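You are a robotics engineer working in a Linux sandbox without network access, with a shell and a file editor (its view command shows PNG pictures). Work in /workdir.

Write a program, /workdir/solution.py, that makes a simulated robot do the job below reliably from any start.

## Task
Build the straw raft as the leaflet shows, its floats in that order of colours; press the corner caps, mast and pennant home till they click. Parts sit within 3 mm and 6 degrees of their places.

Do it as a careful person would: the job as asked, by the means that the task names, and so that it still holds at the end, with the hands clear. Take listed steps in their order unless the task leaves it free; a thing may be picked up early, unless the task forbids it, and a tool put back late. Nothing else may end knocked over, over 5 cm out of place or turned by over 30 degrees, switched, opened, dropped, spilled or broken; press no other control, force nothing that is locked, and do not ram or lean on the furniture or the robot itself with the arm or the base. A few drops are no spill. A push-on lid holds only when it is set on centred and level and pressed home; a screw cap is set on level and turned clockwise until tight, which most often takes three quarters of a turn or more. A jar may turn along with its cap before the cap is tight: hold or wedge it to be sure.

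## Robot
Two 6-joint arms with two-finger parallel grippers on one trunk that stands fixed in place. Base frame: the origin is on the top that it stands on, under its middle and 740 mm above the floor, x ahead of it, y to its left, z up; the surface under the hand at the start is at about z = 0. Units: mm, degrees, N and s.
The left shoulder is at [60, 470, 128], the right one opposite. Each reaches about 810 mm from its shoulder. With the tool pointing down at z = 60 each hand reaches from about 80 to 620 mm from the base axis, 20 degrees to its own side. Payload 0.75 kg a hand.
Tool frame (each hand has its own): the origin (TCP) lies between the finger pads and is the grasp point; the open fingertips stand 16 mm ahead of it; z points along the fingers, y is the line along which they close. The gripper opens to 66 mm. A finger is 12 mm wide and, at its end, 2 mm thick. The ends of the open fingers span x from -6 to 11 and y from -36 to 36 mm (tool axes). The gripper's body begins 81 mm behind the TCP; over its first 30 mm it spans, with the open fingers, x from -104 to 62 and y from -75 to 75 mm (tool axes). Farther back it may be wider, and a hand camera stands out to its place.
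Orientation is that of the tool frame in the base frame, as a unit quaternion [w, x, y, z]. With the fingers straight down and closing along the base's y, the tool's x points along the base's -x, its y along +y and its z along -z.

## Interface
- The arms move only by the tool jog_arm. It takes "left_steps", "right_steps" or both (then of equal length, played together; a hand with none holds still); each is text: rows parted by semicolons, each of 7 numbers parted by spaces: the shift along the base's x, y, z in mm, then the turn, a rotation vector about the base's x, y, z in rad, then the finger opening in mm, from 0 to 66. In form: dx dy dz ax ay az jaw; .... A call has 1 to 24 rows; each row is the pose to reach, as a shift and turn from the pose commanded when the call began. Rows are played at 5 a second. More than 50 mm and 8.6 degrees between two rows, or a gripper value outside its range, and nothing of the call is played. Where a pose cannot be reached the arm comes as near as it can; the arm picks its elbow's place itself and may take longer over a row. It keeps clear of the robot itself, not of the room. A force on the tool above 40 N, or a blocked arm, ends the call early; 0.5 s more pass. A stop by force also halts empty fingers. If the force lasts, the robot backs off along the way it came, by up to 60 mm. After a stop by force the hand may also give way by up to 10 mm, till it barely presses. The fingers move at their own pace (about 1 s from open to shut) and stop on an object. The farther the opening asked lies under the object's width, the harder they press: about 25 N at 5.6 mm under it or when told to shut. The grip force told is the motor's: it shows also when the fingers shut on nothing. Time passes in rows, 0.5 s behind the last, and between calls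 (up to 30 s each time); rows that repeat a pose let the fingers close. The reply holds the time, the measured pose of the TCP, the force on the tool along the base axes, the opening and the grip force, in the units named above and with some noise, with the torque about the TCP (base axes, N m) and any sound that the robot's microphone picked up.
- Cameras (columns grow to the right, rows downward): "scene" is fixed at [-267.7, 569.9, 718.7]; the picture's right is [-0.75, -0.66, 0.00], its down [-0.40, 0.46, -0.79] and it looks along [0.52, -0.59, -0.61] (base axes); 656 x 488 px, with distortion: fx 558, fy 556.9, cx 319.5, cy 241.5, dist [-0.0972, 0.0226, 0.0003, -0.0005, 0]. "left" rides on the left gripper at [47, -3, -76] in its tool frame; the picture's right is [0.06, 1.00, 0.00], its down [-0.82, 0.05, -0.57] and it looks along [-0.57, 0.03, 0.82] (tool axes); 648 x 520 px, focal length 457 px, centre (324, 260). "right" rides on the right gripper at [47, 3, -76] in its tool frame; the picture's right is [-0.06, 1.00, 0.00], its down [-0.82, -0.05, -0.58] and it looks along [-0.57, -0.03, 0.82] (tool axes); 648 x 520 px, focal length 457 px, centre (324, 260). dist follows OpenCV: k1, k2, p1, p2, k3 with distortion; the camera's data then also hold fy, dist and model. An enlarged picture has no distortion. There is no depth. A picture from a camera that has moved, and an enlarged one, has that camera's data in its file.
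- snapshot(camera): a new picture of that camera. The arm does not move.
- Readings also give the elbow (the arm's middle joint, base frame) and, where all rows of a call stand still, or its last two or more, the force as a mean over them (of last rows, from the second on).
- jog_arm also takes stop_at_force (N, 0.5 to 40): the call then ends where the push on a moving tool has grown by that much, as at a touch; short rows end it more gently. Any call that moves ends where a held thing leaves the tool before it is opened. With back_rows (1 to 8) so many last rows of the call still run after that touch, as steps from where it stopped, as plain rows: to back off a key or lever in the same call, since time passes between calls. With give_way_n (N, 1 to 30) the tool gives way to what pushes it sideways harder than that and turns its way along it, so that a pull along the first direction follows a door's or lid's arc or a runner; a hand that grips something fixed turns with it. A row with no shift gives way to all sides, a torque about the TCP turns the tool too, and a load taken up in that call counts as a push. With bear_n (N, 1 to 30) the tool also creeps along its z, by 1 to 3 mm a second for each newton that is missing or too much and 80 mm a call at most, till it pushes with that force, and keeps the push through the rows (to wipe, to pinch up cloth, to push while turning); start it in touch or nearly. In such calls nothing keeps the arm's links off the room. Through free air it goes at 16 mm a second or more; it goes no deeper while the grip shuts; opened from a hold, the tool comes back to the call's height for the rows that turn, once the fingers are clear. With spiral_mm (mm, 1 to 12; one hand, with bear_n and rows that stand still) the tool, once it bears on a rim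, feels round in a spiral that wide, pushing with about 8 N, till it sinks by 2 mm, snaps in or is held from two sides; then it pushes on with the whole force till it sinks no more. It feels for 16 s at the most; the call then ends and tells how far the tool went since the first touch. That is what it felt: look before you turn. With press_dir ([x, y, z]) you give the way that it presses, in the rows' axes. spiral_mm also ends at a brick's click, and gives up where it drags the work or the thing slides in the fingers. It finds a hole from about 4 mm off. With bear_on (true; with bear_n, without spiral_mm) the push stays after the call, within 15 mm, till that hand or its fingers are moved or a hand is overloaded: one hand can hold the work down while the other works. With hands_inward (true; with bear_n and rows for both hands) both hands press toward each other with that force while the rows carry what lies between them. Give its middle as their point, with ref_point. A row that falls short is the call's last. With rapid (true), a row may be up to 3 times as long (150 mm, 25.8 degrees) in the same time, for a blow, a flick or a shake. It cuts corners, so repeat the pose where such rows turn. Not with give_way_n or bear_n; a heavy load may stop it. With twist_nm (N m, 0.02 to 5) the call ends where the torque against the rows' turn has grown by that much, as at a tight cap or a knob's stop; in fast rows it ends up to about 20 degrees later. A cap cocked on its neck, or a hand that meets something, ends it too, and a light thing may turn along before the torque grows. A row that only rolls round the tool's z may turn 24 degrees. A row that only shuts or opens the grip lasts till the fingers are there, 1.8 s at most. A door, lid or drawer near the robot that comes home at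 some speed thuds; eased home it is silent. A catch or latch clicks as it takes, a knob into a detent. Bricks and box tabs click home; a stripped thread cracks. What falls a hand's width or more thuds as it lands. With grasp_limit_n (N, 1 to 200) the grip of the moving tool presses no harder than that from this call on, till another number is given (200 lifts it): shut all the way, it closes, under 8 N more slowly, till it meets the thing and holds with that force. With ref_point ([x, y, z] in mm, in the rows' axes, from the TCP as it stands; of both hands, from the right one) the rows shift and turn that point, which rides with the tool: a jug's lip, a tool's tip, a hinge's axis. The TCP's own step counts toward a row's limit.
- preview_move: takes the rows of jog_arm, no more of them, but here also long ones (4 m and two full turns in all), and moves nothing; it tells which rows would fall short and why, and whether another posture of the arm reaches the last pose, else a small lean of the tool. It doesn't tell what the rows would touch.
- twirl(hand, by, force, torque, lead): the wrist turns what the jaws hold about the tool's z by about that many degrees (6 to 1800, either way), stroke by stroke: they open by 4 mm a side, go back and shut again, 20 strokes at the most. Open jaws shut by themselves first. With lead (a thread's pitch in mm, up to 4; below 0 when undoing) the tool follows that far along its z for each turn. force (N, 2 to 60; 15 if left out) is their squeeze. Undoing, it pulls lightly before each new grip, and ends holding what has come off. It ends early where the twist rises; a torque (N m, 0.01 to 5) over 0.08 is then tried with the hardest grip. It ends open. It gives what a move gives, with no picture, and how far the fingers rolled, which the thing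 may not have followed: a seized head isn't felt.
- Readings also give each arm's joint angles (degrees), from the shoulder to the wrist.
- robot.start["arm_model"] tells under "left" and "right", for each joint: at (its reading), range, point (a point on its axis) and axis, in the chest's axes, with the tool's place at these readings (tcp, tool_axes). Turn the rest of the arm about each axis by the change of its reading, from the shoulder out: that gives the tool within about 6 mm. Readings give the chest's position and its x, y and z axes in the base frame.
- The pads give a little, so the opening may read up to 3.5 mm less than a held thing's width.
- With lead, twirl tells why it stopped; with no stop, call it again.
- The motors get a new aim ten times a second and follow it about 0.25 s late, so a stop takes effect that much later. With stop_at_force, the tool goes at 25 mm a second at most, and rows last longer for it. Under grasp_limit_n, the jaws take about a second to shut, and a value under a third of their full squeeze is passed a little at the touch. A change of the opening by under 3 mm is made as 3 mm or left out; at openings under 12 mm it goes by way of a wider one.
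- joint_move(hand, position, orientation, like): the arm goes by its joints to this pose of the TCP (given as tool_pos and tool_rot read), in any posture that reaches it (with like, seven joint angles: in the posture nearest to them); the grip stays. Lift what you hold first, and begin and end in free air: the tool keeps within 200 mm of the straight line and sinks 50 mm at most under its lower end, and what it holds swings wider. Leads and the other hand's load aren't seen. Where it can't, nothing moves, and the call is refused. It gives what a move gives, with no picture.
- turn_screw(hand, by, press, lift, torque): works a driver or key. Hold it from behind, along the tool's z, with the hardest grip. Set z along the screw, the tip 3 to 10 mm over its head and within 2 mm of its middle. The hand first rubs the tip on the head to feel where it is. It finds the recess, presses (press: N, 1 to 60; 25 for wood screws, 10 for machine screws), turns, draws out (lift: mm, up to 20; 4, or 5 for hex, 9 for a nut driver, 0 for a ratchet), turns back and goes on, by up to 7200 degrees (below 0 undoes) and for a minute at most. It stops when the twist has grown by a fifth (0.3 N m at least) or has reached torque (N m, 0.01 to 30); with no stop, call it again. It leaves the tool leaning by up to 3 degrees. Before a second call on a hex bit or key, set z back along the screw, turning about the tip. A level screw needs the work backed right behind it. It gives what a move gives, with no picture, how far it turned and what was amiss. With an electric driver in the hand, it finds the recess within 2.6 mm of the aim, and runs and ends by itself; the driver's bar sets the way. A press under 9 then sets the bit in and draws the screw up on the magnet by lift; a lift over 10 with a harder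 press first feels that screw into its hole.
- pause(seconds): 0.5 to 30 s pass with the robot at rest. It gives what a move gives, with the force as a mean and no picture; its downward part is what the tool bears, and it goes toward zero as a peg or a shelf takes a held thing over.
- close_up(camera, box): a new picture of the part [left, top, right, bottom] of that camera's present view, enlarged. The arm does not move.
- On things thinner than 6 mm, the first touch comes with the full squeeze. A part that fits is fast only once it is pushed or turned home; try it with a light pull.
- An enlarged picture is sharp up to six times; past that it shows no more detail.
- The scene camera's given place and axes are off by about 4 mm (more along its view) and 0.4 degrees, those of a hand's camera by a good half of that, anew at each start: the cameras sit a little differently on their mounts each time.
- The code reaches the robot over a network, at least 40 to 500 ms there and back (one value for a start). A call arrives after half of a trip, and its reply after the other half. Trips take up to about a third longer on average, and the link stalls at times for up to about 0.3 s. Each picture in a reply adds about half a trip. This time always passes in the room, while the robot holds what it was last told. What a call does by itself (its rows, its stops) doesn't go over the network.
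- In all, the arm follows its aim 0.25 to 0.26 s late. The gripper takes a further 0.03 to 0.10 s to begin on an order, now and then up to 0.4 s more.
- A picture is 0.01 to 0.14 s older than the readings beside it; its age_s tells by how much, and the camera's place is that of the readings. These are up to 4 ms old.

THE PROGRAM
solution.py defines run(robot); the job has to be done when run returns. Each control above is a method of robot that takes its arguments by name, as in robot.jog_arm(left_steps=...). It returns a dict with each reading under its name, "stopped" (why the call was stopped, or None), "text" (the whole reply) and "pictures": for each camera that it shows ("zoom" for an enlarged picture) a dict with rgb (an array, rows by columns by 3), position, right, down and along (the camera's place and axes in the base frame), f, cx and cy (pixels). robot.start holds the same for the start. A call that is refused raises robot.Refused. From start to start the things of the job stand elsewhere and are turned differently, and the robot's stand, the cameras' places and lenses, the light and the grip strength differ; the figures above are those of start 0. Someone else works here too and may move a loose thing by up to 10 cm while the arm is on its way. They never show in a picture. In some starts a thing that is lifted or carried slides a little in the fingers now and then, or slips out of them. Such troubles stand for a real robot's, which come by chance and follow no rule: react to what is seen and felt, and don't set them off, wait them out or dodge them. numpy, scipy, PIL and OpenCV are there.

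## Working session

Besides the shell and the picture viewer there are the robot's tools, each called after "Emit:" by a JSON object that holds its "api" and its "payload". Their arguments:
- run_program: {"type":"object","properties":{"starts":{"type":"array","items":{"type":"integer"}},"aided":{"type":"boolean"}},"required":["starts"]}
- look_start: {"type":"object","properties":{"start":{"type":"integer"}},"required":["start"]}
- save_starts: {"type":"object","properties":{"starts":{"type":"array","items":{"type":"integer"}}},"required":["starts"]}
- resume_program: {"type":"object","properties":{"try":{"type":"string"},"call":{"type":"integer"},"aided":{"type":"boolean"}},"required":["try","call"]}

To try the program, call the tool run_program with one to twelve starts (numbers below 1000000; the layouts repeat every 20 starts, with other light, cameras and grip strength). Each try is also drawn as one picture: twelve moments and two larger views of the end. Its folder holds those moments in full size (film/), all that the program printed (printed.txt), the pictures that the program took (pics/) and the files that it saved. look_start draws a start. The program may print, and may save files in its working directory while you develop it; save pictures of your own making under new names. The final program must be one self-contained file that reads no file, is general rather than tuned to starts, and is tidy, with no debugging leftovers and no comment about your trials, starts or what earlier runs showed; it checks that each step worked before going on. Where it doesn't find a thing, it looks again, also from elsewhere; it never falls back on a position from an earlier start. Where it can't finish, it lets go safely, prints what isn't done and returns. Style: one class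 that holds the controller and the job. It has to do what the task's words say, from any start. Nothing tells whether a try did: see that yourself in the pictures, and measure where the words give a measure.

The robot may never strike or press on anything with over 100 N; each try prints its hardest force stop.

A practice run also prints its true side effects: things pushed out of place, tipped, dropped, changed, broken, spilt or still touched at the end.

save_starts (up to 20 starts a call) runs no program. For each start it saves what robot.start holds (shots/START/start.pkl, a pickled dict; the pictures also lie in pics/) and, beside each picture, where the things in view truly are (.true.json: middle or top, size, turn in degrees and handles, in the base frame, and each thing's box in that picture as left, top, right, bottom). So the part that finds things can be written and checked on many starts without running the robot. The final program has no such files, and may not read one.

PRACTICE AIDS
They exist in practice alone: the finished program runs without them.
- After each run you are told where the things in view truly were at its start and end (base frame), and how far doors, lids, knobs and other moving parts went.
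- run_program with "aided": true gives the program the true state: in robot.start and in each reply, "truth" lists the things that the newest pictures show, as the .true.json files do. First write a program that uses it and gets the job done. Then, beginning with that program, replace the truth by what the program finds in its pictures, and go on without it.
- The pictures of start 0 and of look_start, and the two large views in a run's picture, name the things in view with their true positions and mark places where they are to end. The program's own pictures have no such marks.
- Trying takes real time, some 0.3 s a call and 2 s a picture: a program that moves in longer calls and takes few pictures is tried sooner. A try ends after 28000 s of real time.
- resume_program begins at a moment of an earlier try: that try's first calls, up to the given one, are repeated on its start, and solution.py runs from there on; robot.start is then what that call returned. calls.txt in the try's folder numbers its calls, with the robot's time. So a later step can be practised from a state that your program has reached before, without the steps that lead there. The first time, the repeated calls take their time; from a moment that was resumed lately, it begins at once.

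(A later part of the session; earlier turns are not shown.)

```bash
cd /workdir && cat src/e_job.py | head -520
```

```text
# ---------------------------------------------------------------- the controller and the job

WOBBLE = doubt_of(0.25, 0.04)       # what the arm's model leaves unexplained, anew in each posture
TINY = doubt_of(0.02, 0.005)
SHOVED = doubt_of((2, 2, 0.05), (0.03, 0.03, 1))    # how far the raft may slide as a part goes in
HARDEST = 33                        # the force reading at which a press ends
BACK_OFF = 55                       # from a grip to the pose where the hand looks at it
LIFT = 40                           # how far a part is raised before it is carried
HOVER = 36                          # from where a fit begins up to where the part is measured
TALLEST = 170                       # a hand that searches keeps above this
ASTRAY, ASKEW = 2.4, 3.3            # how far from its seat a part may seem to be
REACH = 800                         # what lies farther from the base is no part of the job
REGRIP = 9                          # the cost of putting a part down on its way

# Where the cameras are aimed in a search: for the frame (in the base frame), and for parts (round the board's origin).
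FRAME_SPOTS = [(330, 50), (250, -100), (250, 150), (400, -50), (400, 150)]
SEARCH_SPOTS = [(-130, -260), (-100, 240), (-230, -60), (30, -260), (-230, 130), (-250, -270), (60, 170),
                (-80, -400), (60, -80), (-250, 290), (80, -380), (-340, -160), (-330, 100), (20, 350)]


class RaftBuilder:
    """The estimate of the scene, the control of both arms, and the job. Troubles are raised as RuntimeError."""

    def __init__(self, robot):
        self.robot, self.dice = robot, np.random.default_rng(0)
        self.troubles = RuntimeError, robot.Refused, np.linalg.LinAlgError
        self.nodes, self.doubt = [], np.zeros((0, 0))
        self.arms = [self.new_arm(name) for name in SHOULDERS]
        names = ["frame", "board", "leaflet"] + [seat.name for seats in STEPS for seat in seats]
        self.things = [self.new_node(name=name, kind=KINDS[name], free=KINDS[name].free, known=False, sure=False,
                                     seat=None, eye=None, width=0.0, tries=0, clicked=False, pushed=0)
                       for name in names]
        self.frame, self.board, self.leaflet, *self.parts = self.things
        self.fitting = None
        self.note(robot.start)

    # ------------------------------------------------------------ the estimate
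    # Each node has a pose in its parent's frame and six rows in one covariance matrix.

    def new_node(self, place=np.eye(4), parent=None, doubt=TINY, free=np.eye(6), **more):
        slot = slice(len(self.doubt), len(self.doubt) + 6)
        self.doubt = block_diag(self.doubt, doubt)
        self.nodes.append(Record(slot=slot, pose=place, parent=parent, rates=np.eye(6), free=free, **more))
        return self.nodes[-1]

    def new_arm(self, name):
        base = self.new_node(at(*SHOULDERS[name]), None, doubt_of(7, 0.6))
        chain = self.new_node(parent=base, doubt=np.eye(6) * 2.5 ** 2)
        tool = self.new_node(parent=chain, doubt=WOBBLE)
        camera = self.new_node(mount_of(name), tool, doubt_of(2.5, 0.3))
        return Record(name=name, base=base, chain=chain, tool=tool, camera=camera, readings=np.zeros(6),
                      offsets=np.zeros(6), q=np.zeros(6), slack=np.zeros(6), force=np.zeros(3), width=OPEN, jaw=OPEN,
                      held=None, wood=None)

    def note(self, reply):
        """Takes in the readings of a reply."""
        if self.fitting and any(sound in str(reply.get("heard")) for sound in ("snap", "click")):
            self.fitting.clicked = True
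        for arm in self.arms:
            w, *xyz = reply[f"{arm.name}_tool_rot"]
            shift = np.subtract(reply[f"{arm.name}_tool_pos"], SHOULDERS[arm.name])
            before, arm.readings = arm.readings, joints_for(pose(Rotation.from_quat([*xyz, w]).as_matrix(), shift))
            arm.width, arm.force = reply[f"{arm.name}_gripper_width"], np.array(reply[f"{arm.name}_force"])
            kept, slot = np.exp(-np.abs(arm.readings - before).max() / 15), arm.tool.slot
            arm.tool.pose = step(kept * unstep(arm.tool.pose))
            self.doubt[slot] *= kept
            self.doubt[:, slot] *= kept
            self.doubt[slot, slot] += (1 - kept ** 2) * WOBBLE
            self.refresh(arm)
        return reply

    def refresh(self, arm):
        arm.q = arm.readings + arm.offsets
        *joints, arm.chain.pose = links(arm.q)
        arm.chain.rates = np.radians([adjoint(inv(arm.chain.pose) @ joint)[:, 3 + axis]
                                      for joint, axis in zip(joints, JOINT_AXES)]).T

    def where(self, node):
        return np.eye(4) if node is None else self.where(node.parent) @ node.pose

    def rates_of(self, node):
        """How a node's pose in the room changes with each entry of the estimate."""
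        if node is None:
            return np.zeros((6, len(self.doubt)))
        rates = adjoint(inv(node.pose)) @ self.rates_of(node.parent)
        rates[:, node.slot] += node.rates
        return rates

    def between(self, origin, node):
        """A node's pose as seen from another, and its rates."""
        T = inv(self.where(origin)) @ self.where(node)
        return T, node.free @ (self.rates_of(node) - adjoint(inv(T)) @ self.rates_of(origin))

    def doubt_between(self, origin, node):
        rates = self.between(origin, node)[1]
        return rates @ self.doubt @ rates.T + TINY

    def absorb(self, origin, node, T, info):
        """Moves the estimate so that the node lies at T from the origin, and shrinks the doubt by that information."""
        rates = self.between(origin, node)[1]
        spread, seen = self.doubt @ rates.T, self.doubt_between(origin, node)
        for _ in range(2):
            change = spread @ np.linalg.solve(seen, unstep(inv(self.between(origin, node)[0]) @ T))
            for other in self.nodes:
                other.pose = other.pose @ step(change[other.slot])
            for arm in self.arms:
                arm.offsets = arm.offsets + change[arm.chain.slot]
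                self.refresh(arm)
        self.doubt -= spread @ np.linalg.solve(np.eye(6) + info @ seen, info) @ spread.T
        self.doubt = (self.doubt + self.doubt.T) / 2

    def put(self, thing, T, doubt, parent=None):
        """Begins a thing's estimate anew."""
        thing.pose, thing.parent, thing.known = T, parent, True
        self.doubt[thing.slot] = self.doubt[:, thing.slot] = 0
        self.loosen(thing, doubt)

    def attach(self, thing, parent):
        """From now on the thing goes where that parent goes."""
        T, rates = self.between(parent, thing)
        spread = rates @ self.doubt
        self.doubt[thing.slot], self.doubt[:, thing.slot] = spread, spread.T
        self.doubt[thing.slot, thing.slot] = spread @ rates.T
        thing.pose, thing.parent = T, parent

    def loosen(self, thing, doubt):
        self.doubt[thing.slot, thing.slot] += thing.free @ doubt @ thing.free

    def other(self, arm):
        return self.arms[arm is self.arms[0]]

    def holder(self, thing):
        return next((arm for arm in self.arms if arm.held is thing), None)

    # ------------------------------------------------------------ seeing

    def fingers(self, width):
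        """The fingers' shapes with their poses in the tool's frame."""
        return [(part, at(0, side * width / 2, 0)) for side, parts in FINGERS.items() for part in parts]

    def limbs(self, arm):
        joints, tool = [arm.base.pose @ joint for joint in links(arm.q)], self.where(arm.tool)
        return [(ARM_BASE, arm.base.pose), (UPPER_ARM, joints[1]), (FOREARM, joints[3]), (PALM, tool),
                *[(part, tool @ T) for part, T in self.fingers(arm.width)]]

    def hiders(self, camera, but=(), arms=None):
        """All that may stand in a camera's way."""
        shapes = [(t.kind.body, self.where(t), t.name == "cap") for t in self.things if t.known and t not in but]
        shapes += [(part, T, True) for arm in arms or self.arms for part, T in self.limbs(arm)]
        return [(part, inv(camera) @ T, black) for part, T, black in shapes + [(TRUNK, np.eye(4), True)]]

    def view_of(self, arm, picture):
        rgb = cv2.GaussianBlur(picture["rgb"].astype(np.float32), (0, 0), 0.6)
        view = Record(arm=arm, rgb=rgb, size=np.array(rgb.shape[1::-1]), f=picture["f"], zoom=1.0,
                      centre=np.array([picture["cx"], picture["cy"]]) - 0.5, wood=arm.wood)
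        if self.board.known:
            camera = self.where(arm.camera)
            spots = carry(self.where(self.board), BOARD_SPOTS)
            if any(thing.seat for thing in self.parts):     # the floats shade the board under them
                spots = spots[np.abs(carry(inv(self.frame.pose), spots)).max(1) > 102]
            spots = carry(inv(camera), spots)
            spots = spots[in_picture(view, spots)]
            spots = spots[~hidden(self.hiders(camera), spots)]
            if len(spots) > 15:
                view.wood = arm.wood = np.median(read(rgb, project(view, spots)), axis=0)
        if view.wood is None:
            view.wood = wood_of(rgb)
        return view

    def look(self, arm):
        return self.view_of(arm, self.robot.snapshot(camera=arm.name)["pictures"][arm.name])

    def look_closely(self, wide, point, radius):
        """An enlarged picture of the room round a point of the wide one, in the same light."""
        seen = carry(inv(self.where(wide.arm.camera)), point)
        half = wide.size * min(max(radius * wide.f / seen[2] / wide.size[1], 0.1), 0.5)
        middle = np.clip(project(wide, seen), half, wide.size - half)
        left, top, right, bottom = (int(edge) for edge in (*(middle - half), *(middle + half)))
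        reply = self.robot.close_up(camera=wide.arm.name, box=[left, top, right, bottom])
        picture = reply["pictures"]["zoom"]
        rgb = cv2.GaussianBlur(picture["rgb"].astype(np.float32), (0, 0), 1.0)
        gain = np.median(rgb, axis=(0, 1)) / np.maximum(np.median(wide.rgb[top:bottom, left:right], axis=(0, 1)), 1)
        return Record(arm=wide.arm, rgb=rgb, size=np.array(rgb.shape[1::-1]), f=picture["f"], wood=wide.wood * gain,
                      centre=np.array([picture["cx"], picture["cy"]]) - 0.5, zoom=picture["f"] / wide.f)

    def track(self, view, thing, doubts=(TINY,), match=None):
        """Measures a thing near its estimate, adding each doubt in turn till it fits.
        True if it is there, False if it should show and doesn't, None if too little of it can show."""
        camera, verdict = view.arm.camera, None
        hiders = self.hiders(self.where(camera), [thing])
        for doubt in doubts:
            fit = fit_edges(view, thing.kind, self.between(camera, thing)[0],
                            self.doubt_between(camera, thing) + doubt, hiders)
            if fit is None:
                break
            if fit.match > (match or thing.kind.match):
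                self.loosen(thing, doubt)
                self.absorb(camera, thing, fit.pose, fit.info * thing.kind.trust)
                return True
            verdict = False
        return verdict

    def swap_ends(self, view, thing):
        """Swaps a thing's ends in the estimate if the picture fits it better so. True if it did."""
        kind, camera = thing.kind, view.arm.camera
        if kind.flip is None:
            return False
        T, hiders = self.between(camera, thing)[0], self.hiders(self.where(camera), [thing])
        fits = [fit_edges(view, kind, T @ turn, doubt_of(0.3, 0.5), hiders) for turn in (np.eye(4), kind.flip)]
        now, swapped = (fit.worth + darker_pit(view, kind, fit.pose, hiders) if fit else 0 for fit in fits)
        if swapped < now + (0.12 if thing.sure else 0.02):
            return False
        doubt = doubt_at(self.doubt_between(thing.parent, thing), kind.flip) + doubt_of(1, 1)
        self.put(thing, thing.pose @ kind.flip, doubt, thing.parent)
        return True

    def ground(self, thing):
        """A map of what that thing may lie on."""
        if thing is self.frame:
            return np.full(CELLS, BOARD_TOP, np.float32)
        raft = [(t.kind.body, self.where(t)) for t in self.things if t.seat or t is self.frame]
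        return relief([(self.board.kind.floor, self.where(self.board))] + raft)

    def find(self, view, thing):
        """Looks in the whole picture for a thing of that kind besides the known ones: its pose, doubt and fit."""
        kind, camera, ground = thing.kind, self.where(view.arm.camera), self.ground(thing)
        hiders = self.hiders(camera, [thing])
        alike = [t.kind.body for t in self.things if t.kind.colour == kind.colour or t is self.leaflet]
        like = likeness(view, view.rgb, kind.colour)
        if kind.colour == "white":
            like *= board_in(view)
        like[silhouette(view, [h for h in hiders if h[2] or any(h[0] is body for body in alike)])] = 0.3
        mask = cv2.morphologyEx((like > 0.5).astype(np.uint8), cv2.MORPH_CLOSE, np.ones((5, 5)))
        _, labels, stats, middles = cv2.connectedComponentsWithStats(mask)
        for label in 1 + np.argsort(-stats[1:, 4])[:12]:
            ray = camera[:3, :3] @ sight_lines(view, middles[[label]])[0]
            far = camera[2, 3] / max(-ray[2], 0.05)
            area, spot = stats[label, 4] * (far / view.f) ** 2, camera[:3, 3] + far * ray
            if 0.1 < area / kind.area < 6 and np.linalg.norm(spot) < REACH:
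                found = self.explain(view, thing, like, np.argwhere(labels == label)[:, ::-1], ground, hiders)
                if found:
                    return found
        return None

    def explain(self, view, thing, like, blob, ground, hiders):
        """The way of resting that explains a blob of pixels best; None if none does, or if too much is hidden."""
        kind, camera, options = thing.kind, self.where(view.arm.camera), []
        for number, rest in enumerate(kind.rests):
            first, cover = guess_pose(view, kind, rest, camera, like, blob, ground, self.dice)
            middle = at(*carry(first, kind.centre))
            for turn in kind.turns if cover > 0.5 else ():
                T = middle @ about(2, turn) @ inv(middle) @ first
                probes = carry(inv(camera) @ T, kind.probes)
                if np.mean(in_picture(view, probes) & ~hidden([h for h in hiders if h[2]], probes)) < kind.shown:
                    if number == 0:
                        return None
                    continue
                doubt = doubt_of(12, 3) if thing is self.frame else resting_doubt(kind, T, ground)
                fit = fit_edges(view, kind, inv(camera) @ T, doubt, hiders)
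                if fit and fit.match > kind.match + 0.15:
                    worth = fit.worth + 0.5 * explained(view, blob, carry(fit.pose, kind.probes)) + 0.03 * (number == 0)
                    options.append(Record(pose=T, doubt=doubt, fit=fit, worth=worth))
            if options and options[-1].fit.match > 0.85 and view.zoom == 1:
                break
        return max(options, key=lambda option: option.worth, default=None)

    def discover(self, view, thing):
        """Finds a part in the picture and takes it into the estimate. How a cap lies is told from close up."""
        found = self.find(view, thing)
        if found and thing.name == "cap":
            view = self.look_closely(view, carry(found.pose, thing.kind.centre), 22)
            found = self.find(view, thing)
        if not found:
            return False
        self.put(thing, found.pose, found.doubt)
        thing.known = self.refit(view, thing, found.fit.pose)
        thing.sure, thing.eye = False, self.where(view.arm.camera)[:3, 3]
        if thing.known:
            self.swap_ends(view, thing)
        return thing.known

    def refit(self, view, thing, start):
        """Measures a thing that was found at that pose in the camera's frame."""
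        camera = view.arm.camera
        fit = fit_edges(view, thing.kind, self.between(camera, thing)[0], self.doubt_between(camera, thing),
                        self.hiders(self.where(camera), [thing]), start)
        if fit is None or fit.match < thing.kind.match:
            return False
        self.absorb(camera, thing, fit.pose, fit.info)
        return True

    def find_frame(self, view):
        """Finds the frame anywhere in the picture, be it new, or moved, or seen by an arm that is still far off."""
        found, was_known = self.find(view, self.frame), self.frame.known
        if not found:
            return False
        twin = HALF_TURNS[int(found.pose[:3, 0] @ self.frame.pose[:3, 0] < 0)]
        if not was_known:
            self.put(self.frame, found.pose @ twin, doubt_of((30, 30, 0.05), (0.02, 0.02, 5)))
        seen = self.refit(view, self.frame, found.fit.pose @ twin)
        self.frame.known = seen or was_known
        return seen

    def confirm(self, view, thing):
        """Measures a loose part. It is lost if it doesn't show, and sure once it shows from a second side."""
        middle, eye = carry(self.where(thing), thing.kind.centre), self.where(view.arm.camera)[:3, 3]
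        second = not thing.sure and angle(eye - middle, thing.eye - middle) > thing.kind.aside
        seen = self.track(view, thing, (TINY, doubt_of(3, 4)))
        if seen and second and thing.name == "cap":
            view = self.look_closely(view, middle, 22)
            seen = self.track(view, thing, (doubt_of(0.7, 1),), match=0.7)
        if seen and second:
            thing.sure = not self.swap_ends(view, thing)
        thing.known = seen is not False

    def scan(self, view):
        """Measures all that the picture shows, and finds what is missing."""
        for thing in self.things:
            if thing.known and (thing.seat or thing not in self.parts):
                self.track(view, thing)
            elif thing.known and not self.holder(thing):
                self.confirm(view, thing)
        absent = set()
        for thing in self.parts:
            if not thing.known and thing.name not in absent and not self.discover(view, thing):
                absent.add(thing.name)

    # ------------------------------------------------------------ moving

    def posture(self, arm, tools):
        return joints_for(inv(arm.base.pose) @ tools @ inv(arm.tool.pose))

    def tools(self, arm, q):
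        return arm.base.pose @ links(q)[-1] @ arm.tool.pose

    def jog(self, arm, rows, **options):
        text = "; ".join(" ".join(f"{number:.5f}" for number in (*row, arm.jaw)) for row in rows)
        reply = self.note(self.robot.jog_arm(**{f"{arm.name}_steps": text}, **options))
        if arm.held and arm.width < arm.held.width - 5:
            lost, arm.held = arm.held, None
            self.attach(lost, None)
            lost.known = False
            raise RuntimeError(f"the {lost.name} slipped out of the {arm.name} hand")
        if reply["stopped"] or "out of reach" in reply["text"]:
            arm.slack = np.zeros(6)
            raise RuntimeError(f"the {arm.name} arm was stopped: {reply['stopped'] or 'out of reach'}")
        return reply

    def play(self, arm, path, rest=0, pace=40):
        """Moves through these postures. Each joint's command leads it by its friction, the way it is to go."""
        last, aims = arm.readings, [arm.readings + arm.slack * FRICTION]
        for goal in np.array(path) - arm.offsets:
            change, last = goal - last, goal
            arm.slack = np.where(np.abs(change) > TURNABOUT, np.sign(change),
                                 np.clip(arm.slack + change / FRICTION, -1, 1))
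            aim = goal + arm.slack * FRICTION
            strides = np.abs(steps_between(links(np.linspace(aims[-1], aim, 9))[-1]))
            count = 8 * max(np.linalg.norm(strides[:, :3], axis=1).max() / pace,
                            np.linalg.norm(strides[:, 3:], axis=1).max() / np.radians(7.5))
            aims += list(np.linspace(aims[-1], aim, int(count) + 2)[1:])
        poses = links(aims + aims[-1:] * rest)[-1]
        for first in range(0, len(poses) - 1, 22):
            self.jog(arm, np.vstack([steps_between(np.array([poses[first], T])) for T in poses[first + 1:first + 23]]))

    def line(self, arm, start, goal, spacing=20):
        """The postures along a straight way of the tool, after its start."""
        count = int(np.linalg.norm(goal[:3, 3] - start[:3, 3]) / spacing) + 1
        turn = unstep(inv(start) @ goal)[3:]
        return [self.posture(arm, pose(start[:3, :3], start[:3, 3] + part * (goal - start)[:3, 3])
                             @ step(np.r_[0, 0, 0, part * turn])) for part in np.arange(1, count + 1) / count]

    def shift(self, arm, by, rest=0, spacing=12):
        """Moves the tool straight, as far as the arm reaches."""
        now = self.where(arm.tool)
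        path = [q for q in self.line(arm, now, at(*by) @ now, spacing) if q[2] > 27]
        if path:
            self.play(arm, path, rest)

    def set_jaw(self, arm, opening, rows=2, **options):
        arm.jaw = opening
        self.jog(arm, np.zeros((rows, 6)), **options)

    def ease(self, arm, goal, way, short, points, stride=2.5, free=True):
        """Brings the tool along a way to stand that far short of the goal, steering the given points of it by its
        readings. Plain shifts in short steps keep the joints' friction steady, so it turns only if it has to and is
        free to. It ends early where it is held up. Gives how far it is from the goal, along the way and across."""
        lag, start_force = 0.0, arm.force @ way
        left, across, skew = self.offset(arm, goal, way, points)
        for _ in range(40):
            if free and left - short > 25:
                start_force = arm.force @ way
            if left < short + 0.8 or lag > 11 or lag > 2 and arm.force @ way - start_force > 12:
                break
            advance, astray = min(max(stride, 0.4 * (left - short - 10)), 25), np.linalg.norm(across)
            if free and left - short > 6 and (skew > 0.9 or left - short > 12 and (skew > 0.6 or astray > 3)):
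                advance = max(advance, 4)
                self.play(arm, [self.posture(arm, at(*way * (left - advance)) @ goal)])
            else:
                advance *= 0.5 if free and astray > 2 else 1
                self.nudge(arm, -way * advance - across * (0.75 if free else 0.4) * min(1, 2.5 / (astray + 0.01)))
            before, (left, across, skew) = left, self.offset(arm, goal, way, points)
            lag = max(lag + advance - max(before - left, 0) * 2, 0)
        return left, np.linalg.norm(across) + skew

    def nudge(self, arm, by):
        """A plain shift of the tool, with a lead for the waist's friction where that turns about."""
        tool, before = self.where(arm.tool), arm.q
        sideways = np.cross(UP, tool[:3, 3] - arm.base.pose[:3, 3])
        wish, waist = by @ unit(sideways), arm.slack[0]
        if abs(wish) < 0.25:
            by = by - wish * unit(sideways)
        else:
            by = by + 0.6 * (np.sign(wish) - waist) * np.radians(FRICTION[0]) * sideways
            waist = np.sign(wish)
        asked = self.posture(arm, at(*by) @ tool) - before
        self.jog(arm, [np.r_[by, 0, 0, 0]])
        gone = arm.q - before
        arm.slack = np.where(np.abs(gone) > 0.2, np.sign(gone), np.clip(arm.slack + asked / FRICTION, -1, 1))
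        arm.slack[0] = np.sign(gone[0]) if abs(gone[0]) > 0.2 else waist

    def offset(self, arm, goal, way, points):
        """How far these points of the tool are from their goal along the way, their shift across it, and their skew."""
        tool = self.where(arm.tool)
        off = carry(tool, points) - carry(goal, points)
        across = off - np.outer(off @ way, way)
        lean = max(angle(tool[:3, axis], goal[:3, axis]) for axis in range(3))
        return off.mean(0) @ way, across.mean(0), max(np.linalg.norm(across - across.mean(0), axis=1).max(), lean - 0.7)

    def heights(self, but=None):
        """A map of all that stands in the room, but for what is held."""
        shapes = [(t.kind.body, self.where(t)) for t in self.things if t.known and t is not but and not self.holder(t)]
        top = relief(shapes + [(TRUNK, np.eye(4))] + [(ARM_BASE, arm.base.pose) for arm in self.arms])
        top[:, [0, -1]] = 900       # nothing is to pass the map's sides
        return top

    def hand_points(self, arm):
        load = [carry(arm.held.pose, arm.held.kind.cloud)] if arm.held else []
        return np.vstack([paired(np.vstack([FINGER_POINTS[::4], ROOT_POINTS]), arm.held.width if arm.held else OPEN),
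                          PALM_POINTS, *load])

    def arm_points(self, arm, q):
        """A few points all over an arm in that posture, with what it holds."""
        joints, (finger, palm, upper, fore) = arm.base.pose @ np.array(links(q)), COARSE_POINTS
        load = [carry(arm.held.pose, arm.held.kind.cloud[::6])] if arm.held else []
        hand = np.vstack([paired(finger, arm.width), paired(ROOT_POINTS[::6], arm.width), palm, *load])
        return np.vstack([carry(joints[-1], hand), carry(joints[1], upper), carry(joints[3], fore)])

    def gap(self, arm, q, others):
        return cdist(self.arm_points(arm, q), others).min()

    def route(self, arm, goal, floor=0, margin=14):
        """Postures that lead to the goal clear of everything: straight up, across, and straight down."""
        top, hand = np.maximum(widened(self.heights(), margin), floor), self.hand_points(arm)
        others = self.arm_points(self.other(arm), self.other(arm).q)
        least, room = min(30, self.gap(arm, arm.q, others) - 2), max(ELBOW_ROOM, elbow_out(arm.q) + 1)

        def apart(postures):
            return all(elbow_out(q) < room and self.gap(arm, q, others) > least for q in postures)

        def free(a, b):
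            postures = np.linspace(a, b, int(np.abs(b - a).max() / 1.5) + 2)
            return headroom(top, carry(self.tools(arm, postures), hand)).min() > 12 and apart(postures[1::2])

        def ways_up(q):
            tool = self.tools(arm, q)
            straight = [[q] + (self.line(arm, tool, at(0, 0, rise) @ tool, 30) if rise else [])
                        for rise in (0, 15, 30, 50, 80, 120, 170, 230)]
            swung = [[q] + [q - (0, 2 * n + 2, 0, 0, -n - 1, 0) for n in range(count)] for count in (3, 5, 8, 12)]
            straight, swung = ([way for way in ways if within(way[1:]) and apart(way[1:]) and free(way[-1], way[-1])]
                               for ways in (straight, swung))
            return straight + (swung if len(straight) < 3 else [])

        pairs = sorted(product(ways_up(arm.q), ways_up(goal)), key=lambda pair: len(pair[0]) + len(pair[1]))
        if not apart([goal]):
            return None
        for attempt in range(len(pairs) + 150 if pairs else 0):
            up, down = pairs[attempt % len(pairs)]
            corners = [up[-1], down[-1]]
            if attempt >= len(pairs):
                spread = np.array([25, 20, 20, 20, 25, 30]) * (0.3 + attempt / 120)
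                corners.insert(1, self.dice.normal((up[-1] + down[-1]) / 2 - (0, 0.6 * spread[1], 0, 0, 0, 0), spread))
            if within(corners[1:]) and all(free(a, b) for a, b in zip(corners, corners[1:])):
                return up[1:] + corners[len(up) == 1:] + down[::-1][len(down) == 1:]
        return self.route(arm, goal, floor, margin - 6) if margin > 6 else None

    def travel(self, arm, tool, floor=0):
        """Takes the tool to that pose, first clearing the other arm away if it has to."""
        goal = self.posture(arm, tool)
        if not np.isfinite(strain(goal)):
            raise RuntimeError(f"the {arm.name} arm does not reach the place")
        path = self.route(arm, goal, floor)
        if path is None:
            self.park(self.other(arm))
            path = self.route(arm, goal, floor)
        if path is None:
            raise RuntimeError(f"the {arm.name} arm has no free way")
        self.follow(arm, path)

    def follow(self, arm, path):
        arm.jaw = arm.jaw if arm.held else OPEN
        self.play(arm, path, rest=2)

    def park(self, arm, floor=0):
        side = np.sign(SHOULDERS[arm.name][1])
        for place in ((230, 400 * side, 250), (300, 330 * side, 260)):
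            path = self.route(arm, self.posture(arm, at(*place) @ about(2, -60 * side) @ about(1, 150)), floor)
            if path:
                return self.follow(arm, path)
        raise RuntimeError(f"the {arm.name} arm cannot get out of the way")

    def station(self, arm, point, marks, distances, turns=range(-60, 61, 20), floor=0, keep_off=(), but=()):
        """Takes a hand's camera to where it sees these sets of marks best, aimed at the point and clear of the other
        arm's coming postures. False if there is no such place."""
        other, mount = self.other(arm), arm.camera.pose
        towards = heading(point - arm.base.pose[:3, 3])
        aim = mount[:3, 3] + np.outer(distances, mount[:3, :3] @ unit((0, -0.16, 1)))
        tools = np.array([at(*point) @ about(2, towards + turn) @ about(1, 180 - lean) @ at(*-spot)
                          for turn, lean, spot in product(turns, (-12, 3, 18, 33, 48), aim)] + [self.where(arm.tool)])
        postures, top = self.posture(arm, tools), np.maximum(widened(self.heights(), 24), floor)
        usable = np.isfinite(strain(postures)) & (headroom(top, carry(tools, self.hand_points(arm))) > 16)
```

```bash
cd /workdir && sed -n 520,1080p src/e_job.py
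```

```text
        usable = np.isfinite(strain(postures)) & (headroom(top, carry(tools, self.hand_points(arm))) > 16)
        others = np.vstack([self.arm_points(other, q) for q in (other.q, *keep_off)])
        hiders = self.hiders(np.eye(4), but, [other])
        own = [(part, inv(mount) @ T, True) for part, T in self.fingers(OPEN)]
        worth = np.zeros(len(tools))
        for n in np.flatnonzero(usable):
            if self.gap(arm, postures[n], others) > 40:
                back = inv(tools[n] @ mount)
                in_way = own + [(part, back @ T, black) for part, T, black in hiders]
                seen = [carry(back, points) for points in marks]
                shares = [np.mean(in_picture(WIDE, points, 15) & ~hidden(in_way, points)) for points in seen]
                near = carry(back, point)
                steep = 0.6 - 0.4 * unit(point - inv(back)[:3, 3])[2]
                worth[n] = np.prod(shares) * steep / np.linalg.norm(near) ** 0.7 / (1 + 0.08 * strain(postures[n]))
        if worth[-1] > 0.85 * worth.max() and len(turns) > 3 and arm.jaw == OPEN:
            return True
        for n in np.argsort(-worth[:-1])[:4]:
            path = worth[n] > 0 and self.route(arm, postures[n], floor)
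            if path:
                self.follow(arm, path)
                return True
        return False

    def survey(self, arm, spot, distance=390, turns=(-25, 0, 25)):
        """A picture from high above a spot on the table, or None."""
        marks = [carry(at(*spot[:2], 10), np.vstack([spokes(12) * 60, spokes(20) * 130]))]
        point, distances = np.r_[spot[:2], 10], (distance, distance + 50)
        for last_try in (False, True):
            if self.station(arm, point, marks, distances, turns, TALLEST, but=self.things):
                return self.look(arm)
            if not last_try:
                self.park(self.other(arm), TALLEST)
        return None

    # ------------------------------------------------------------ choosing grips

    def margins(self, thing):
        """Maps of the room without that thing, with ever smaller margins, for the fingers and for the hand's body."""
        top = self.heights(thing)
        return [(widened(top, finger), widened(top, body) + body) for finger, body in ((6, 14), (2, 8), (0, 4))]

    def grip_costs(self, arm, T, twins, grips, openings, rise, maps=None):
        """The cost of each grip (columns) on each twin (rows) of a thing at T: it has to be within reach there,
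        lifted by the rise and backed off, and, if maps are given, clear of everything with the jaws that far open."""
        tools = T @ twins[:, None] @ grips
        lean = np.degrees(np.arccos(np.clip(-tools[..., 2, 2], -1, 1)))
        cost = (lean / 35) ** 2 + (tools[..., 2, 1] / 0.15) ** 2 + np.where(lean > 75, np.inf, 0)
        postures = self.posture(arm, np.array([tools, at(0, 0, rise) @ tools, tools @ at(0, 0, -BACK_OFF)]))
        cost = cost + strain(postures).mean(0) + np.where(np.ptp(postures, axis=0).max(-1) > 70, np.inf, 0)
        cost[cost > 30] = np.inf
        if maps:
            reached = np.isfinite(cost)
            tools, openings = tools[reached], np.broadcast_to(openings, cost.shape)[reached]
            near, backed = paired(FINGER_POINTS, openings), tools @ at(0, 0, -BACK_OFF)
            fingers = np.hstack([carry(tools, np.hstack([near, near[:, ::2] - UP * 18, near[:, ::2] - UP * 36])),
                                 carry(backed, paired(FINGER_POINTS[::3], OPEN))])
            body = np.hstack([carry(tools, paired(ROOT_POINTS, openings)), carry(backed, paired(ROOT_POINTS, OPEN)),
                              carry(tools, PALM_POINTS), carry(backed, PALM_POINTS)])
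            clear = [(headroom(fine, fingers) > 0.3) & (headroom(rough, body) > 0) for fine, rough in maps]
            cost[reached] += np.select(clear, (0, 1.5, 14), np.inf)
        return cost

    def taking_costs(self, thing, T, maps=None, knacks=KNACKS[:1]):
        """The cost of taking a thing that lies at T, by arm, knack, twin and grip."""
        kind = thing.kind
        return np.array([[self.grip_costs(arm, T, kind.twins, kind.grips @ knack.skew, kind.widths + knack.gap,
                                          LIFT, maps) + kind.costs + knack.cost for knack in knacks]
                         for arm in self.arms])

    def leaving_costs(self, thing, T, rise, maps=None, as_held=True):
        """The cost of leaving a thing at T, by arm, twin and grip; a held thing has but the one grip."""
        kind, held = thing.kind, as_held and self.holder(thing)
        grips, widths = (inv(thing.pose)[None], thing.width) if held else (kind.grips, kind.widths)
        return np.array([self.grip_costs(arm, at(0, 0, 2) @ T, kind.twins, grips, widths + 8, rise, maps)
                         for arm in self.arms])

    def seating_costs(self, thing, seat, maps=None, as_held=True):
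        return self.leaving_costs(thing, self.seat_pose(seat), seat.entry + HOVER, maps, as_held)

    def best_twin(self, arm, thing, T, rise):
        """Of the like turns of a held thing at T, the one that suits the arm best."""
        clear, reached = (self.leaving_costs(thing, T, rise, maps)[self.arms.index(arm)]
                          for maps in (self.margins(thing), None))
        return thing.kind.twins[np.minimum(clear, reached + 50).argmin()]

    def resting_places(self, thing):
        """Poses at which a thing could be put down on level ground, with room round it."""
        kind, top, places = thing.kind, self.heights(thing), []
        for margin in (26, 12):
            high, low = widened(top, margin), -widened(-top, 8)
            for _ in range(1500):
                T = (at(self.dice.uniform(120, 430), self.dice.uniform(-230, 230), 0)
                     @ about(2, self.dice.uniform(0, 360)) @ kind.rests[self.dice.choice(kind.lays)])
                spots = cells(carry(T, kind.probes))
                level = high[spots].max()
                if level < BOARD_TOP + 1 and level - low[spots].min() < 1:
                    places.append(at(0, 0, level) @ T)
            if len(places) > 60:
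                break
        return places[:250]

    def plan(self, thing, seat, direct=True):
        """The next move of a thing: the arm, the grip (a tool pose in the thing's frame) with its width and knack,
        and where to put it down if it is not to go straight to its seat."""
        kind, maps, holder = thing.kind, self.margins(thing), self.holder(thing)
        give = self.seating_costs(thing, seat, maps).min(1) + (0 if direct else np.inf)
        if holder:
            takes = np.reshape([0 if arm is holder else np.inf for arm in self.arms], (2, 1, 1, 1))
        else:
            takes = self.taking_costs(thing, self.where(thing), maps)
            if (takes.min((1, 2)) + give).min() > REGRIP:
                takes = self.taking_costs(thing, self.where(thing), maps, KNACKS)
        take = takes.min((1, 2))
        best, via = take + give, None
        if best.min() > REGRIP + 3:
            last = self.seating_costs(thing, seat, maps, as_held=False).min(1)

            def by_way_of(place, maps=None):
                again = self.taking_costs(thing, place, maps).min((1, 2)) + last
                return take + self.leaving_costs(thing, place, LIFT, maps).min(1) + min(again.min(), 60) + REGRIP

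            for place in sorted(self.resting_places(thing), key=lambda place: by_way_of(place).min())[:8]:
                cost = np.minimum(by_way_of(place, maps), by_way_of(place) + (100 if holder else np.inf))
                if cost.min() < best.min():
                    best, via = cost, place
        if not np.isfinite(best.min()):
            thing.known = bool(holder)
            raise RuntimeError(f"no grip takes the {thing.name} to its place")
        side, number = np.unravel_index(best.argmin(), best.shape)
        knack, twin = np.unravel_index(takes[side, ..., number].argmin(), takes.shape[1:3])
        return Record(arm=self.arms[side], grip=kind.twins[twin] @ kind.grips[number], width=kind.widths[number],
                      knack=KNACKS[knack], via=via)

    def choose(self, seats):
        """The loose part for the first of these seats, such that all of them are served best."""
        seats = [seat for seat in seats if seat.name == seats[0].name]
        things = [thing for thing in self.parts if thing.name == seats[0].name and not thing.seat]
        if len(things) == 1:
            return things[0]
        costs = np.zeros((len(seats), len(things)))
        for n, thing in enumerate(things):
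            maps = self.margins(thing)
            take = self.taking_costs(thing, self.where(thing), maps).min((1, 2))
            for m, seat in enumerate(seats):
                give = self.seating_costs(thing, seat).min(1)
                costs[m, n] = min((take + give).min(), min(take.min(), 40) + REGRIP + 6)
        return things[linear_sum_assignment(costs)[1][0]]

    # ------------------------------------------------------------ handling

    def carriers(self, seat):
        return [thing for thing in self.things if thing.name == seat.on and (thing.seat or thing is self.frame)]

    def seat_pose(self, seat):
        poses = np.array([self.where(thing) for thing in self.carriers(seat)])
        up = unit(poses[:, :3, 2].mean(0))
        left = unit(np.cross(up, self.where(self.frame)[:3, 0]))
        return pose(np.c_[np.cross(left, up), left, up], carry(poses, [seat.point]).mean((0, 1))) @ about(2, seat.turn)

    def nearest_twin(self, thing, seat):
        off, twins = inv(self.seat_pose(seat)) @ self.where(thing), thing.kind.twins
        return twins[(twins * off)[:, :3, :3].sum((1, 2)).argmax()]

    def misfit(self, thing, seat):
        """How far a thing is from a seat: the shift in the seat's axes, and the angle."""
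        off, twin = inv(self.seat_pose(seat)) @ self.where(thing), self.nearest_twin(thing, seat)
        axes = range(3) if thing.kind.spin is None else [thing.kind.spin]
        return off[:3, 3], max(angle(off[:3, axis], twin[:3, axis]) for axis in axes)

    def has_begun(self, thing, seat):
        """Whether a part has begun to go into its seat."""
        off = inv(self.seat_pose(seat)) @ self.where(thing)
        return np.hypot(*off[:2, 3]) < 5 and off[2, 3] < seat.entry - 3 and angle(off[:3, 2], UP) < 12

    def approach(self, arm, thing, grip, opening):
        """Looks at a thing from close by and brings the tool to a pose on it. True if it got there."""
        kind = thing.kind
        for _ in range(3):
            planned = self.where(thing)
            self.clear_for(arm, planned @ grip)
            self.travel(arm, planned @ grip @ at(0, 0, -BACK_OFF))
            view = self.look(arm)
            if not self.track(view, thing, (doubt_of(0.8, 0.8), doubt_of(4, 6))):
                thing.known = False
                raise RuntimeError(f"the {thing.name} is no longer where it was")
            if opening and self.swap_ends(view, thing):
                raise RuntimeError(f"the {thing.name} lies the other way round")
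            if np.abs(carry(self.where(thing), kind.probes) - carry(planned, kind.probes)).max() < 10:
                break
        goal, arm.jaw = self.where(thing) @ grip, opening
        left, miss = self.ease(arm, goal, -goal[:3, 2], 0, PAD_POINTS)
        return left < 3.5 and miss < 3.5

    def grasp(self, thing, move):
        arm, skew, opening = move.arm, move.knack.skew, move.width + move.knack.gap
        if self.approach(arm, thing, move.grip @ skew, opening):
            self.set_jaw(arm, 0, 4, grasp_limit_n=thing.kind.squeeze)
        if not -4.5 < arm.width - move.width < 2.5:
            self.let_go(arm, opening)
            self.loosen(thing, doubt_of(3, 4))
            raise RuntimeError(f"the {thing.name} was not gripped")
        arm.held, thing.width, thing.tries = thing, move.width, 0
        self.attach(thing, arm.tool)
        self.loosen(thing, doubt_of(0.4, 1 + angle(skew[:3, 1], (0, 1, 0)) / 3))
        thing.pose = skew @ thing.pose
        thing.pose[1, 3] -= carry(thing.pose, carry(move.grip, PAD))[1]

    def lift(self, arm, thing):
        """Raises a gripped part, and sets it back if it has not come along as it was gripped."""
        start = self.where(arm.tool)
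        self.shift(arm, UP * LIFT)
        if self.track(self.look(arm), thing, self.slips(thing)) is False:
            self.ease(arm, start, UP, 0, PAD_POINTS, free=False)
            self.let_go(arm)
            thing.known = False
            raise RuntimeError(f"the {thing.name} slid in the {arm.name} hand")

    def clear_for(self, arm, tool):
        """Parks the other arm if it is near that pose of the tool."""
        other = self.other(arm)
        if self.gap(arm, self.posture(arm, tool), self.arm_points(other, other.q)) < 40:
            self.park(other)

    def let_go(self, arm, opening=None):
        """Opens the fingers a little and draws the hand back along them."""
        if arm.held:
            self.attach(arm.held, None)
            opening, arm.held = arm.held.width + 8, None
        self.set_jaw(arm, opening)
        self.shift(arm, -BACK_OFF * self.where(arm.tool)[:3, 2], spacing=20)
        self.set_jaw(arm, OPEN, 3)

    def slips(self, thing):
        """Ever greater doubts of how a held thing may have slid or rolled between the pads."""
        roll = doubt_at(doubt_of(0, (0, 0, thing.kind.rolls * (thing.width < 17))), at(*-carry(inv(thing.pose), PAD)))
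        return [doubt_at(doubt_of((mm, 0.15, mm), (0.4, degrees, 0.4)), at(*-PAD) @ thing.pose) + roll * mm
                for mm, degrees in ((1, 2), (4, 7), (10, 18))]

    def settlings(self, thing):
        """Ever greater doubts of how a thing may have moved as it was let go."""
        return [doubt_of(mm, (degrees, degrees, degrees + thing.kind.rolls)) for mm, degrees in ((1.2, 1.5), (5, 8))]

    def sight_raft(self, view):
        """Measures the raft by its frame, bars and deck; it may have slid a little, or been moved far."""
        marks = [thing for thing in self.parts if thing.seat and thing.name in ("bar", "deck")] + [self.frame]
        for mm, degrees in ((0.6, 0.3), (6, 4), (40, 10)):
            self.loosen(self.frame, doubt_of((mm, mm, 0.05), (0.03, 0.03, degrees)))
            seen = [self.track(view, mark) for mark in marks] if mm < 40 else [self.find_frame(view)]
            if any(seen) or False not in seen or view.arm.held:
                return

    def sight(self, arms, thing, seat, doubts):
        """These hands' pictures of a part and of the raft that it goes on. True if one shows the part."""
        seen = False
        for arm in arms:
            view = self.look(arm)
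            self.sight_raft(view)
            for carrier in self.carriers(seat):
                if carrier is not self.frame:
                    self.track(view, carrier, (doubt_of(0.2, 0.15), doubt_of(1.5, 2)))
            seen = self.track(view, thing, [TINY, *doubts[:2]] if seen else doubts) or seen
< truncated lines 262-270 >
...self.carriers(seat)])
        target = target[np.argsort(cdist(target, carry(place, thing.kind.probes)).min(1))[:150:3]]
        raft = carry(self.where(self.frame), self.frame.kind.probes[:40])
        coming = [self.posture(arm, goal), self.posture(arm, goal @ at(0, 0, -BACK_OFF))]
        return self.station(self.other(arm), (part.mean(0) + target.mean(0)) / 2, [part, target, raft],
                            (190, 240, 300, 370), turns, keep_off=coming, but=[thing, self.frame, *self.carriers(seat)])

    def insert(self, arm, thing, seat):
        """Brings a held part over its seat, lines it up by the cameras and lowers it in."""
        kind, begun = thing.kind, self.has_begun(thing, seat)
        twin = self.nearest_twin(thing, seat) if begun else self.best_twin(arm, thing, self.seat_pose(seat),
                                                                           seat.entry + HOVER)
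        thing.tries += 1

        def goal():
            return self.seat_pose(seat) @ twin @ inv(thing.pose)

        def ease(short, **options):
            return self.ease(arm, goal(), self.seat_pose(seat)[:3, 2], short, carry(thing.pose, kind.mates), **options)

        if not begun:
            self.clear_for(arm, goal())
            self.travel(arm, at(0, 0, seat.entry + HOVER) @ goal())
        eyes = [self.other(arm), arm] if self.watch(arm, thing, seat, goal()) else [arm]
        if not self.sight(eyes, thing, seat, self.slips(thing)):
            raise RuntimeError(f"the {thing.name} does not show in the {arm.name} hand")
        if not begun:
            ease(seat.entry + 16)
            self.sight(eyes if kind.rolls > 5 else eyes[:1], thing, seat, [doubt / 4 for doubt in self.slips(thing)])
            for last_try in (False, False, True):
                if ease(seat.entry + 3)[1] < 1.4 or last_try:
                    break
                self.shift(arm, UP * 24)
        self.fitting = thing
        left = ease(max(seat.entry - 8, 2), free=False)[0]
        if left < seat.entry - 4:
            left = ease(2, stride=3, free=begun)[0]
        self.loosen(self.frame, SHOVED)
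        if seat.click and left < seat.entry - 4:
            self.press(arm, left + 4)
        elif left > 4:
            self.shift(arm, UP * (seat.entry + HOVER - left))
            raise RuntimeError(f"the {thing.name} caught {left:.0f} mm above its seat")
        self.let_go(arm)
        self.inspect(thing, seat, eyes)

    def press(self, arm, give):
        """Pushes down ever harder till the part clicks or the tool has sunk that far; then eases off. The command
        goes the way that the soft joints would yield, so that the tool does not creep sideways."""
        tool = self.where(arm.tool)
        rates = tool[:3, :3] @ arm.chain.rates[:3]
        way = rates @ (rates[2] / STIFFNESS)
        way, pushed, sunk = np.r_[way / way[2], 0, 0, 0], 0.0, 0.0
        while not self.fitting.clicked and arm.force[2] < HARDEST and pushed < 70 and sunk < give:
            stride = np.clip((HARDEST + 2 - arm.force[2]) / 2.5, 2, 5)
            self.jog(arm, [-stride * way])
            pushed, sunk = pushed + stride, tool[2, 3] - self.where(arm.tool)[2, 3]
        while arm.force[2] > 4.5 and pushed > sunk + 3:
            self.jog(arm, [4 * way])
            pushed -= 4
            if arm.force[2] < 9 and tool[2, 3] - self.where(arm.tool)[2, 3] < sunk - 0.8:
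                break

    def push_home(self, thing, seat):
        """Presses a part that stands loosely in its seat home with the shut fingertips."""
        pushes, maps = at(0, 0, thing.kind.cloud[:, 2].max() + 3) @ PUSHES, self.margins(thing)
        costs = np.array([self.grip_costs(arm, self.where(thing), SPINS, pushes, 0, 30, maps) for arm in self.arms])
        side, spin, number = np.unravel_index(costs.argmin(), costs.shape)
        arm, self.fitting = self.arms[side], thing
        if self.approach(arm, thing, SPINS[spin] @ pushes[number], 0):
            self.press(arm, seat.entry + 3)
            thing.pushed += 1
        self.loosen(self.frame, SHOVED)
        self.let_go(arm, 0)
        self.inspect(thing, seat, [arm])

    def turn_true(self, thing, seat):
        """Turns a part that sits on the mast to its heading."""
        move = self.plan(thing, seat)
        self.grasp(thing, move)
        if self.sight([move.arm], thing, seat, self.slips(thing)):
            now = self.where(thing)
            turn = heading((inv(now) @ self.seat_pose(seat) @ self.nearest_twin(thing, seat))[:3, 0])
            goals = now @ about(2, np.linspace(0, turn, 2 + int(abs(turn) / 4))[1:]) @ inv(thing.pose)
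            self.play(move.arm, self.posture(move.arm, goals), rest=2)
        self.let_go(move.arm)
        self.inspect(thing, seat, [move.arm])

    def inspect(self, thing, seat, arms):
        """Looks at a part that was let go, and counts it as fitted if it is in its seat and has clicked if it must."""
        self.fitting = None
        seen = self.sight(arms, thing, seat, self.settlings(thing))
        if thing.clicked:
            place = self.seat_pose(seat) @ about(2, heading((inv(self.seat_pose(seat)) @ self.where(thing))[:3, 0]))
            self.put(thing, inv(self.where(self.frame)) @ place, doubt_of(0.4, 1), self.frame)
        elif not seen:
            thing.known = False
            raise RuntimeError(f"the {thing.name} is not where it was let go")
        elif seat.click and thing.pushed < 2:
            raise RuntimeError(f"the {thing.name} has not clicked")
        off, turn = self.misfit(thing, seat)
        if np.linalg.norm(off) > ASTRAY or turn > ASKEW:
            thing.pushed = 0
            raise RuntimeError(f"the {thing.name} sits {np.linalg.norm(off):.1f} mm and {turn:.0f} degrees off")
        thing.seat = seat
        self.attach(thing, self.frame)

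    def set_down(self, arm, thing, place):
        place = place @ self.best_twin(arm, thing, place, LIFT)
        self.clear_for(arm, place @ inv(thing.pose))
        self.travel(arm, at(0, 0, 25) @ place @ inv(thing.pose))
        self.track(self.look(arm), thing, self.slips(thing))
        self.ease(arm, place @ inv(thing.pose), UP, 0.5, PAD_POINTS)
        self.let_go(arm)
        thing.known = bool(self.track(self.look(arm), thing, self.settlings(thing)))

    # ------------------------------------------------------------ the job

    def align_camera(self, arm):
        """Measures how a hand's camera sits, by the fingers in its first picture."""
        view = self.view_of(arm, self.robot.start["pictures"][arm.name])
        kind = kind_of([(joined(*[moved(T, part) for part, T in self.fingers(arm.width)]), "black")])
        fit = fit_edges(view, kind, inv(arm.camera.pose), self.doubt_between(arm.camera, arm.tool), ())
        if fit and fit.match > 0.5:
            self.absorb(arm.camera, arm.tool, fit.pose, fit.info * 0.3)

    def calibrate(self, arm):
        """Finds the frame with that arm, and measures the arm against it from several sides."""
        self.park(self.other(arm), TALLEST)
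        side = np.sign(SHOULDERS[arm.name][1])
        for spot in FRAME_SPOTS:
            view = self.survey(arm, self.frame.pose[:2, 3] if self.frame.known else spot,
                               turns=(self.dice.uniform(10, 35) * side,))
            if view and self.find_frame(view):
                break
        else:
            raise RuntimeError("the frame was not found")
        self.loosen(arm.chain, np.eye(6) * 0.3 ** 2)
        if not self.board.known:
            self.put(self.board, np.eye(4), doubt_of((3, 3, 0.05), (0.02, 0.02, 1)), self.frame)
            self.put(self.leaflet, at(160, 0, -BOARD_TOP), doubt_of((12, 20, 1), (0.1, 1, 2.5)), self.frame)
            self.attach(self.board, None)
            self.attach(self.leaflet, None)
        self.scan(view)
        for turn, distance in ((-30, 330), (55, 300)):
            view = self.survey(arm, self.frame.pose[:2, 3], distance, (turn * side,))
            if view:
                if not self.track(view, self.frame):
                    self.find_frame(view)
                self.scan(view)

    def search(self, wanted):
        """Looks round till these parts are known for sure: where they seem to be or were last, and all over."""
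        around = [carry(self.board.pose, (*spot, 0))[:2] for spot in SEARCH_SPOTS] * 2
        tries = [0] * len(wanted)
        for number in range(len(around) + len(wanted)):
            open_ones = [n for n, thing in enumerate(wanted) if not (thing.known and thing.sure)]
            leads = [n for n in open_ones if tries[n] < 3 and wanted[n].pose[:3, 3].any()]
            if not around or not leads and all(thing.known for thing in wanted):
                break
            if leads:
                lead = min(leads, key=lambda n: tries[n])
                spot, tries[lead] = carry(self.where(wanted[lead]), wanted[lead].kind.centre), tries[lead] + 1
            else:
                spot = around.pop(0)
            first = self.arms[int(spot[1] < self.dice.uniform(-40, 40))]
            turns = self.dice.uniform(-1, 1) * (50 if leads or number > 14 else 15) + np.array([-20, 0, 20])
            for arm in (first, self.other(first)):
                view = not arm.held and self.survey(arm, spot, 340 if leads else 390, turns)
                if view:
                    self.scan(view)
                    break
        if not all(thing.known for thing in wanted):
            raise RuntimeError("not found: " + ", ".join(thing.name for thing in wanted if not thing.known))

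    def advance(self, seats):
        """One move of a part towards the first of these seats."""
        seat = seats[0]
        spare = [thing for thing in self.parts if thing.name == seat.name and not thing.seat]
        holder = next((arm for arm in self.arms if arm.held), None)
        if holder and holder.held.clicked:
            thing = holder.held
            self.let_go(holder)
            return self.inspect(thing, seat, [holder])
        for thing in spare:
            if not holder and (thing.clicked or thing.known and self.has_begun(thing, seat)):
                askew = seat.on == "mast" and self.misfit(thing, seat)[1] > ASKEW
                if askew and (thing.clicked or not seat.click):
                    return self.turn_true(thing, seat)
                if thing.clicked:
                    return self.inspect(thing, seat, [])
                if seat.click and not askew:
                    return self.push_home(thing, seat)
        if not holder:
            self.search(spare)
        thing = holder.held if holder else self.choose(seats)
        move = self.plan(thing, seat, direct=not holder or thing.tries < 3)
        if not holder:
            self.grasp(thing, move)
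            self.lift(move.arm, thing)
        if move.via is None:
            self.insert(move.arm, thing, seat)
        else:
            self.set_down(move.arm, thing, move.via)

    def vacant(self, seats):
        return [seat for seat in seats if not any(thing.seat is seat for thing in self.parts)]

    def review(self):
        """Measures the whole raft from both sides. Gives the parts that are not in their places."""
        marks = [carry(self.where(thing), thing.kind.probes[:30]) for thing in (self.frame, *self.parts[-2:])]
        for thing in self.parts:
            self.loosen(thing, doubt_of(0.3, (0.3, 0.3, 0.3 + thing.kind.rolls)))
        for arm in self.arms:
            if self.station(arm, carry(self.frame.pose, (0, 0, 90)), marks, (330, 380, 430), but=self.things):
                view = self.look(arm)
                self.sight_raft(view)
                for thing in self.parts:
                    self.track(view, thing, (TINY, doubt_of(3, 3)) if thing.kind.size > 20 else (TINY,))
        offs, turns = zip(*(self.misfit(thing, thing.seat) for thing in self.parts))
        offs = np.linalg.norm(offs, axis=1)
        print(f"The parts measure up to {max(offs):.1f} mm and {max(turns):.1f} degrees from their places.")
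        return [thing for thing, off, turn in zip(self.parts, offs, turns) if off > 3 or turn > ASKEW + 1]

    def retry(self, action, *arguments):
        """Does something, three times at the most, till it ends without trouble."""
        for _ in range(2):
            try:
                return action(*arguments)
            except self.troubles as trouble:
                print(f"Trying again: {trouble}.")
        return action(*arguments)

    def fill(self, seats):
        """Does one step of the leaflet."""
        for _ in range(3 * len(seats) + 9):
            if self.vacant(seats):
                try:
                    self.advance(self.vacant(seats))
                except self.troubles as trouble:
                    print(f"Trying again: {trouble}.")
        if self.vacant(seats):
            raise RuntimeError(f"the {self.vacant(seats)[0].name} would not go in")

    def build(self):
        """Goes through the leaflet's steps, and again for what has turned or slid on the mast since."""
        for arm in self.arms:
            self.align_camera(arm)
        for arm in self.arms:
            self.retry(self.calibrate, arm)
        self.retry(self.search, self.parts)
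        for _ in range(3):
            for seats in STEPS:
                self.fill(seats)
            astray = self.retry(self.review)
            on_mast = all(thing.seat.on == "mast" for thing in astray)
            for thing in astray:
                thing.seat = None
            if not astray or not on_mast:
                break

    def clear_away(self, arm):
        """Puts down what a hand still holds, in a free place or else where it is, and takes the hand away."""
        if arm.held and not arm.held.clicked:
            seat = next(seat for seats in STEPS for seat in seats if seat.name == arm.held.name)
            try:
                self.set_down(arm, arm.held, self.plan(arm.held, seat, direct=False).via)
            except self.troubles as trouble:
                print(f"No free place: {trouble}.")
        if arm.held and not arm.held.clicked:
            drop = headroom(self.heights(), carry(self.where(arm.tool), self.hand_points(arm)))
            self.ease(arm, at(0, 0, -drop) @ self.where(arm.tool), UP, 0, PAD_POINTS)
        if arm.held:
            self.let_go(arm)
        self.park(arm)

    def run(self):
        try:
            self.build()
        except self.troubles as trouble:
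            print(f"Stopped: {trouble}.")
        for arm in sorted(self.arms, key=lambda arm: not arm.held):
            try:
                self.retry(self.clear_away, arm)
            except self.troubles as trouble:
                print(f"Not cleared away: {trouble}.")
        missing = [seat.name for seats in STEPS for seat in self.vacant(seats)]
        print("Not done: " + ", ".join(missing) + "." if missing else "The raft is built.")


def run(robot):
    RaftBuilder(robot).run()
```

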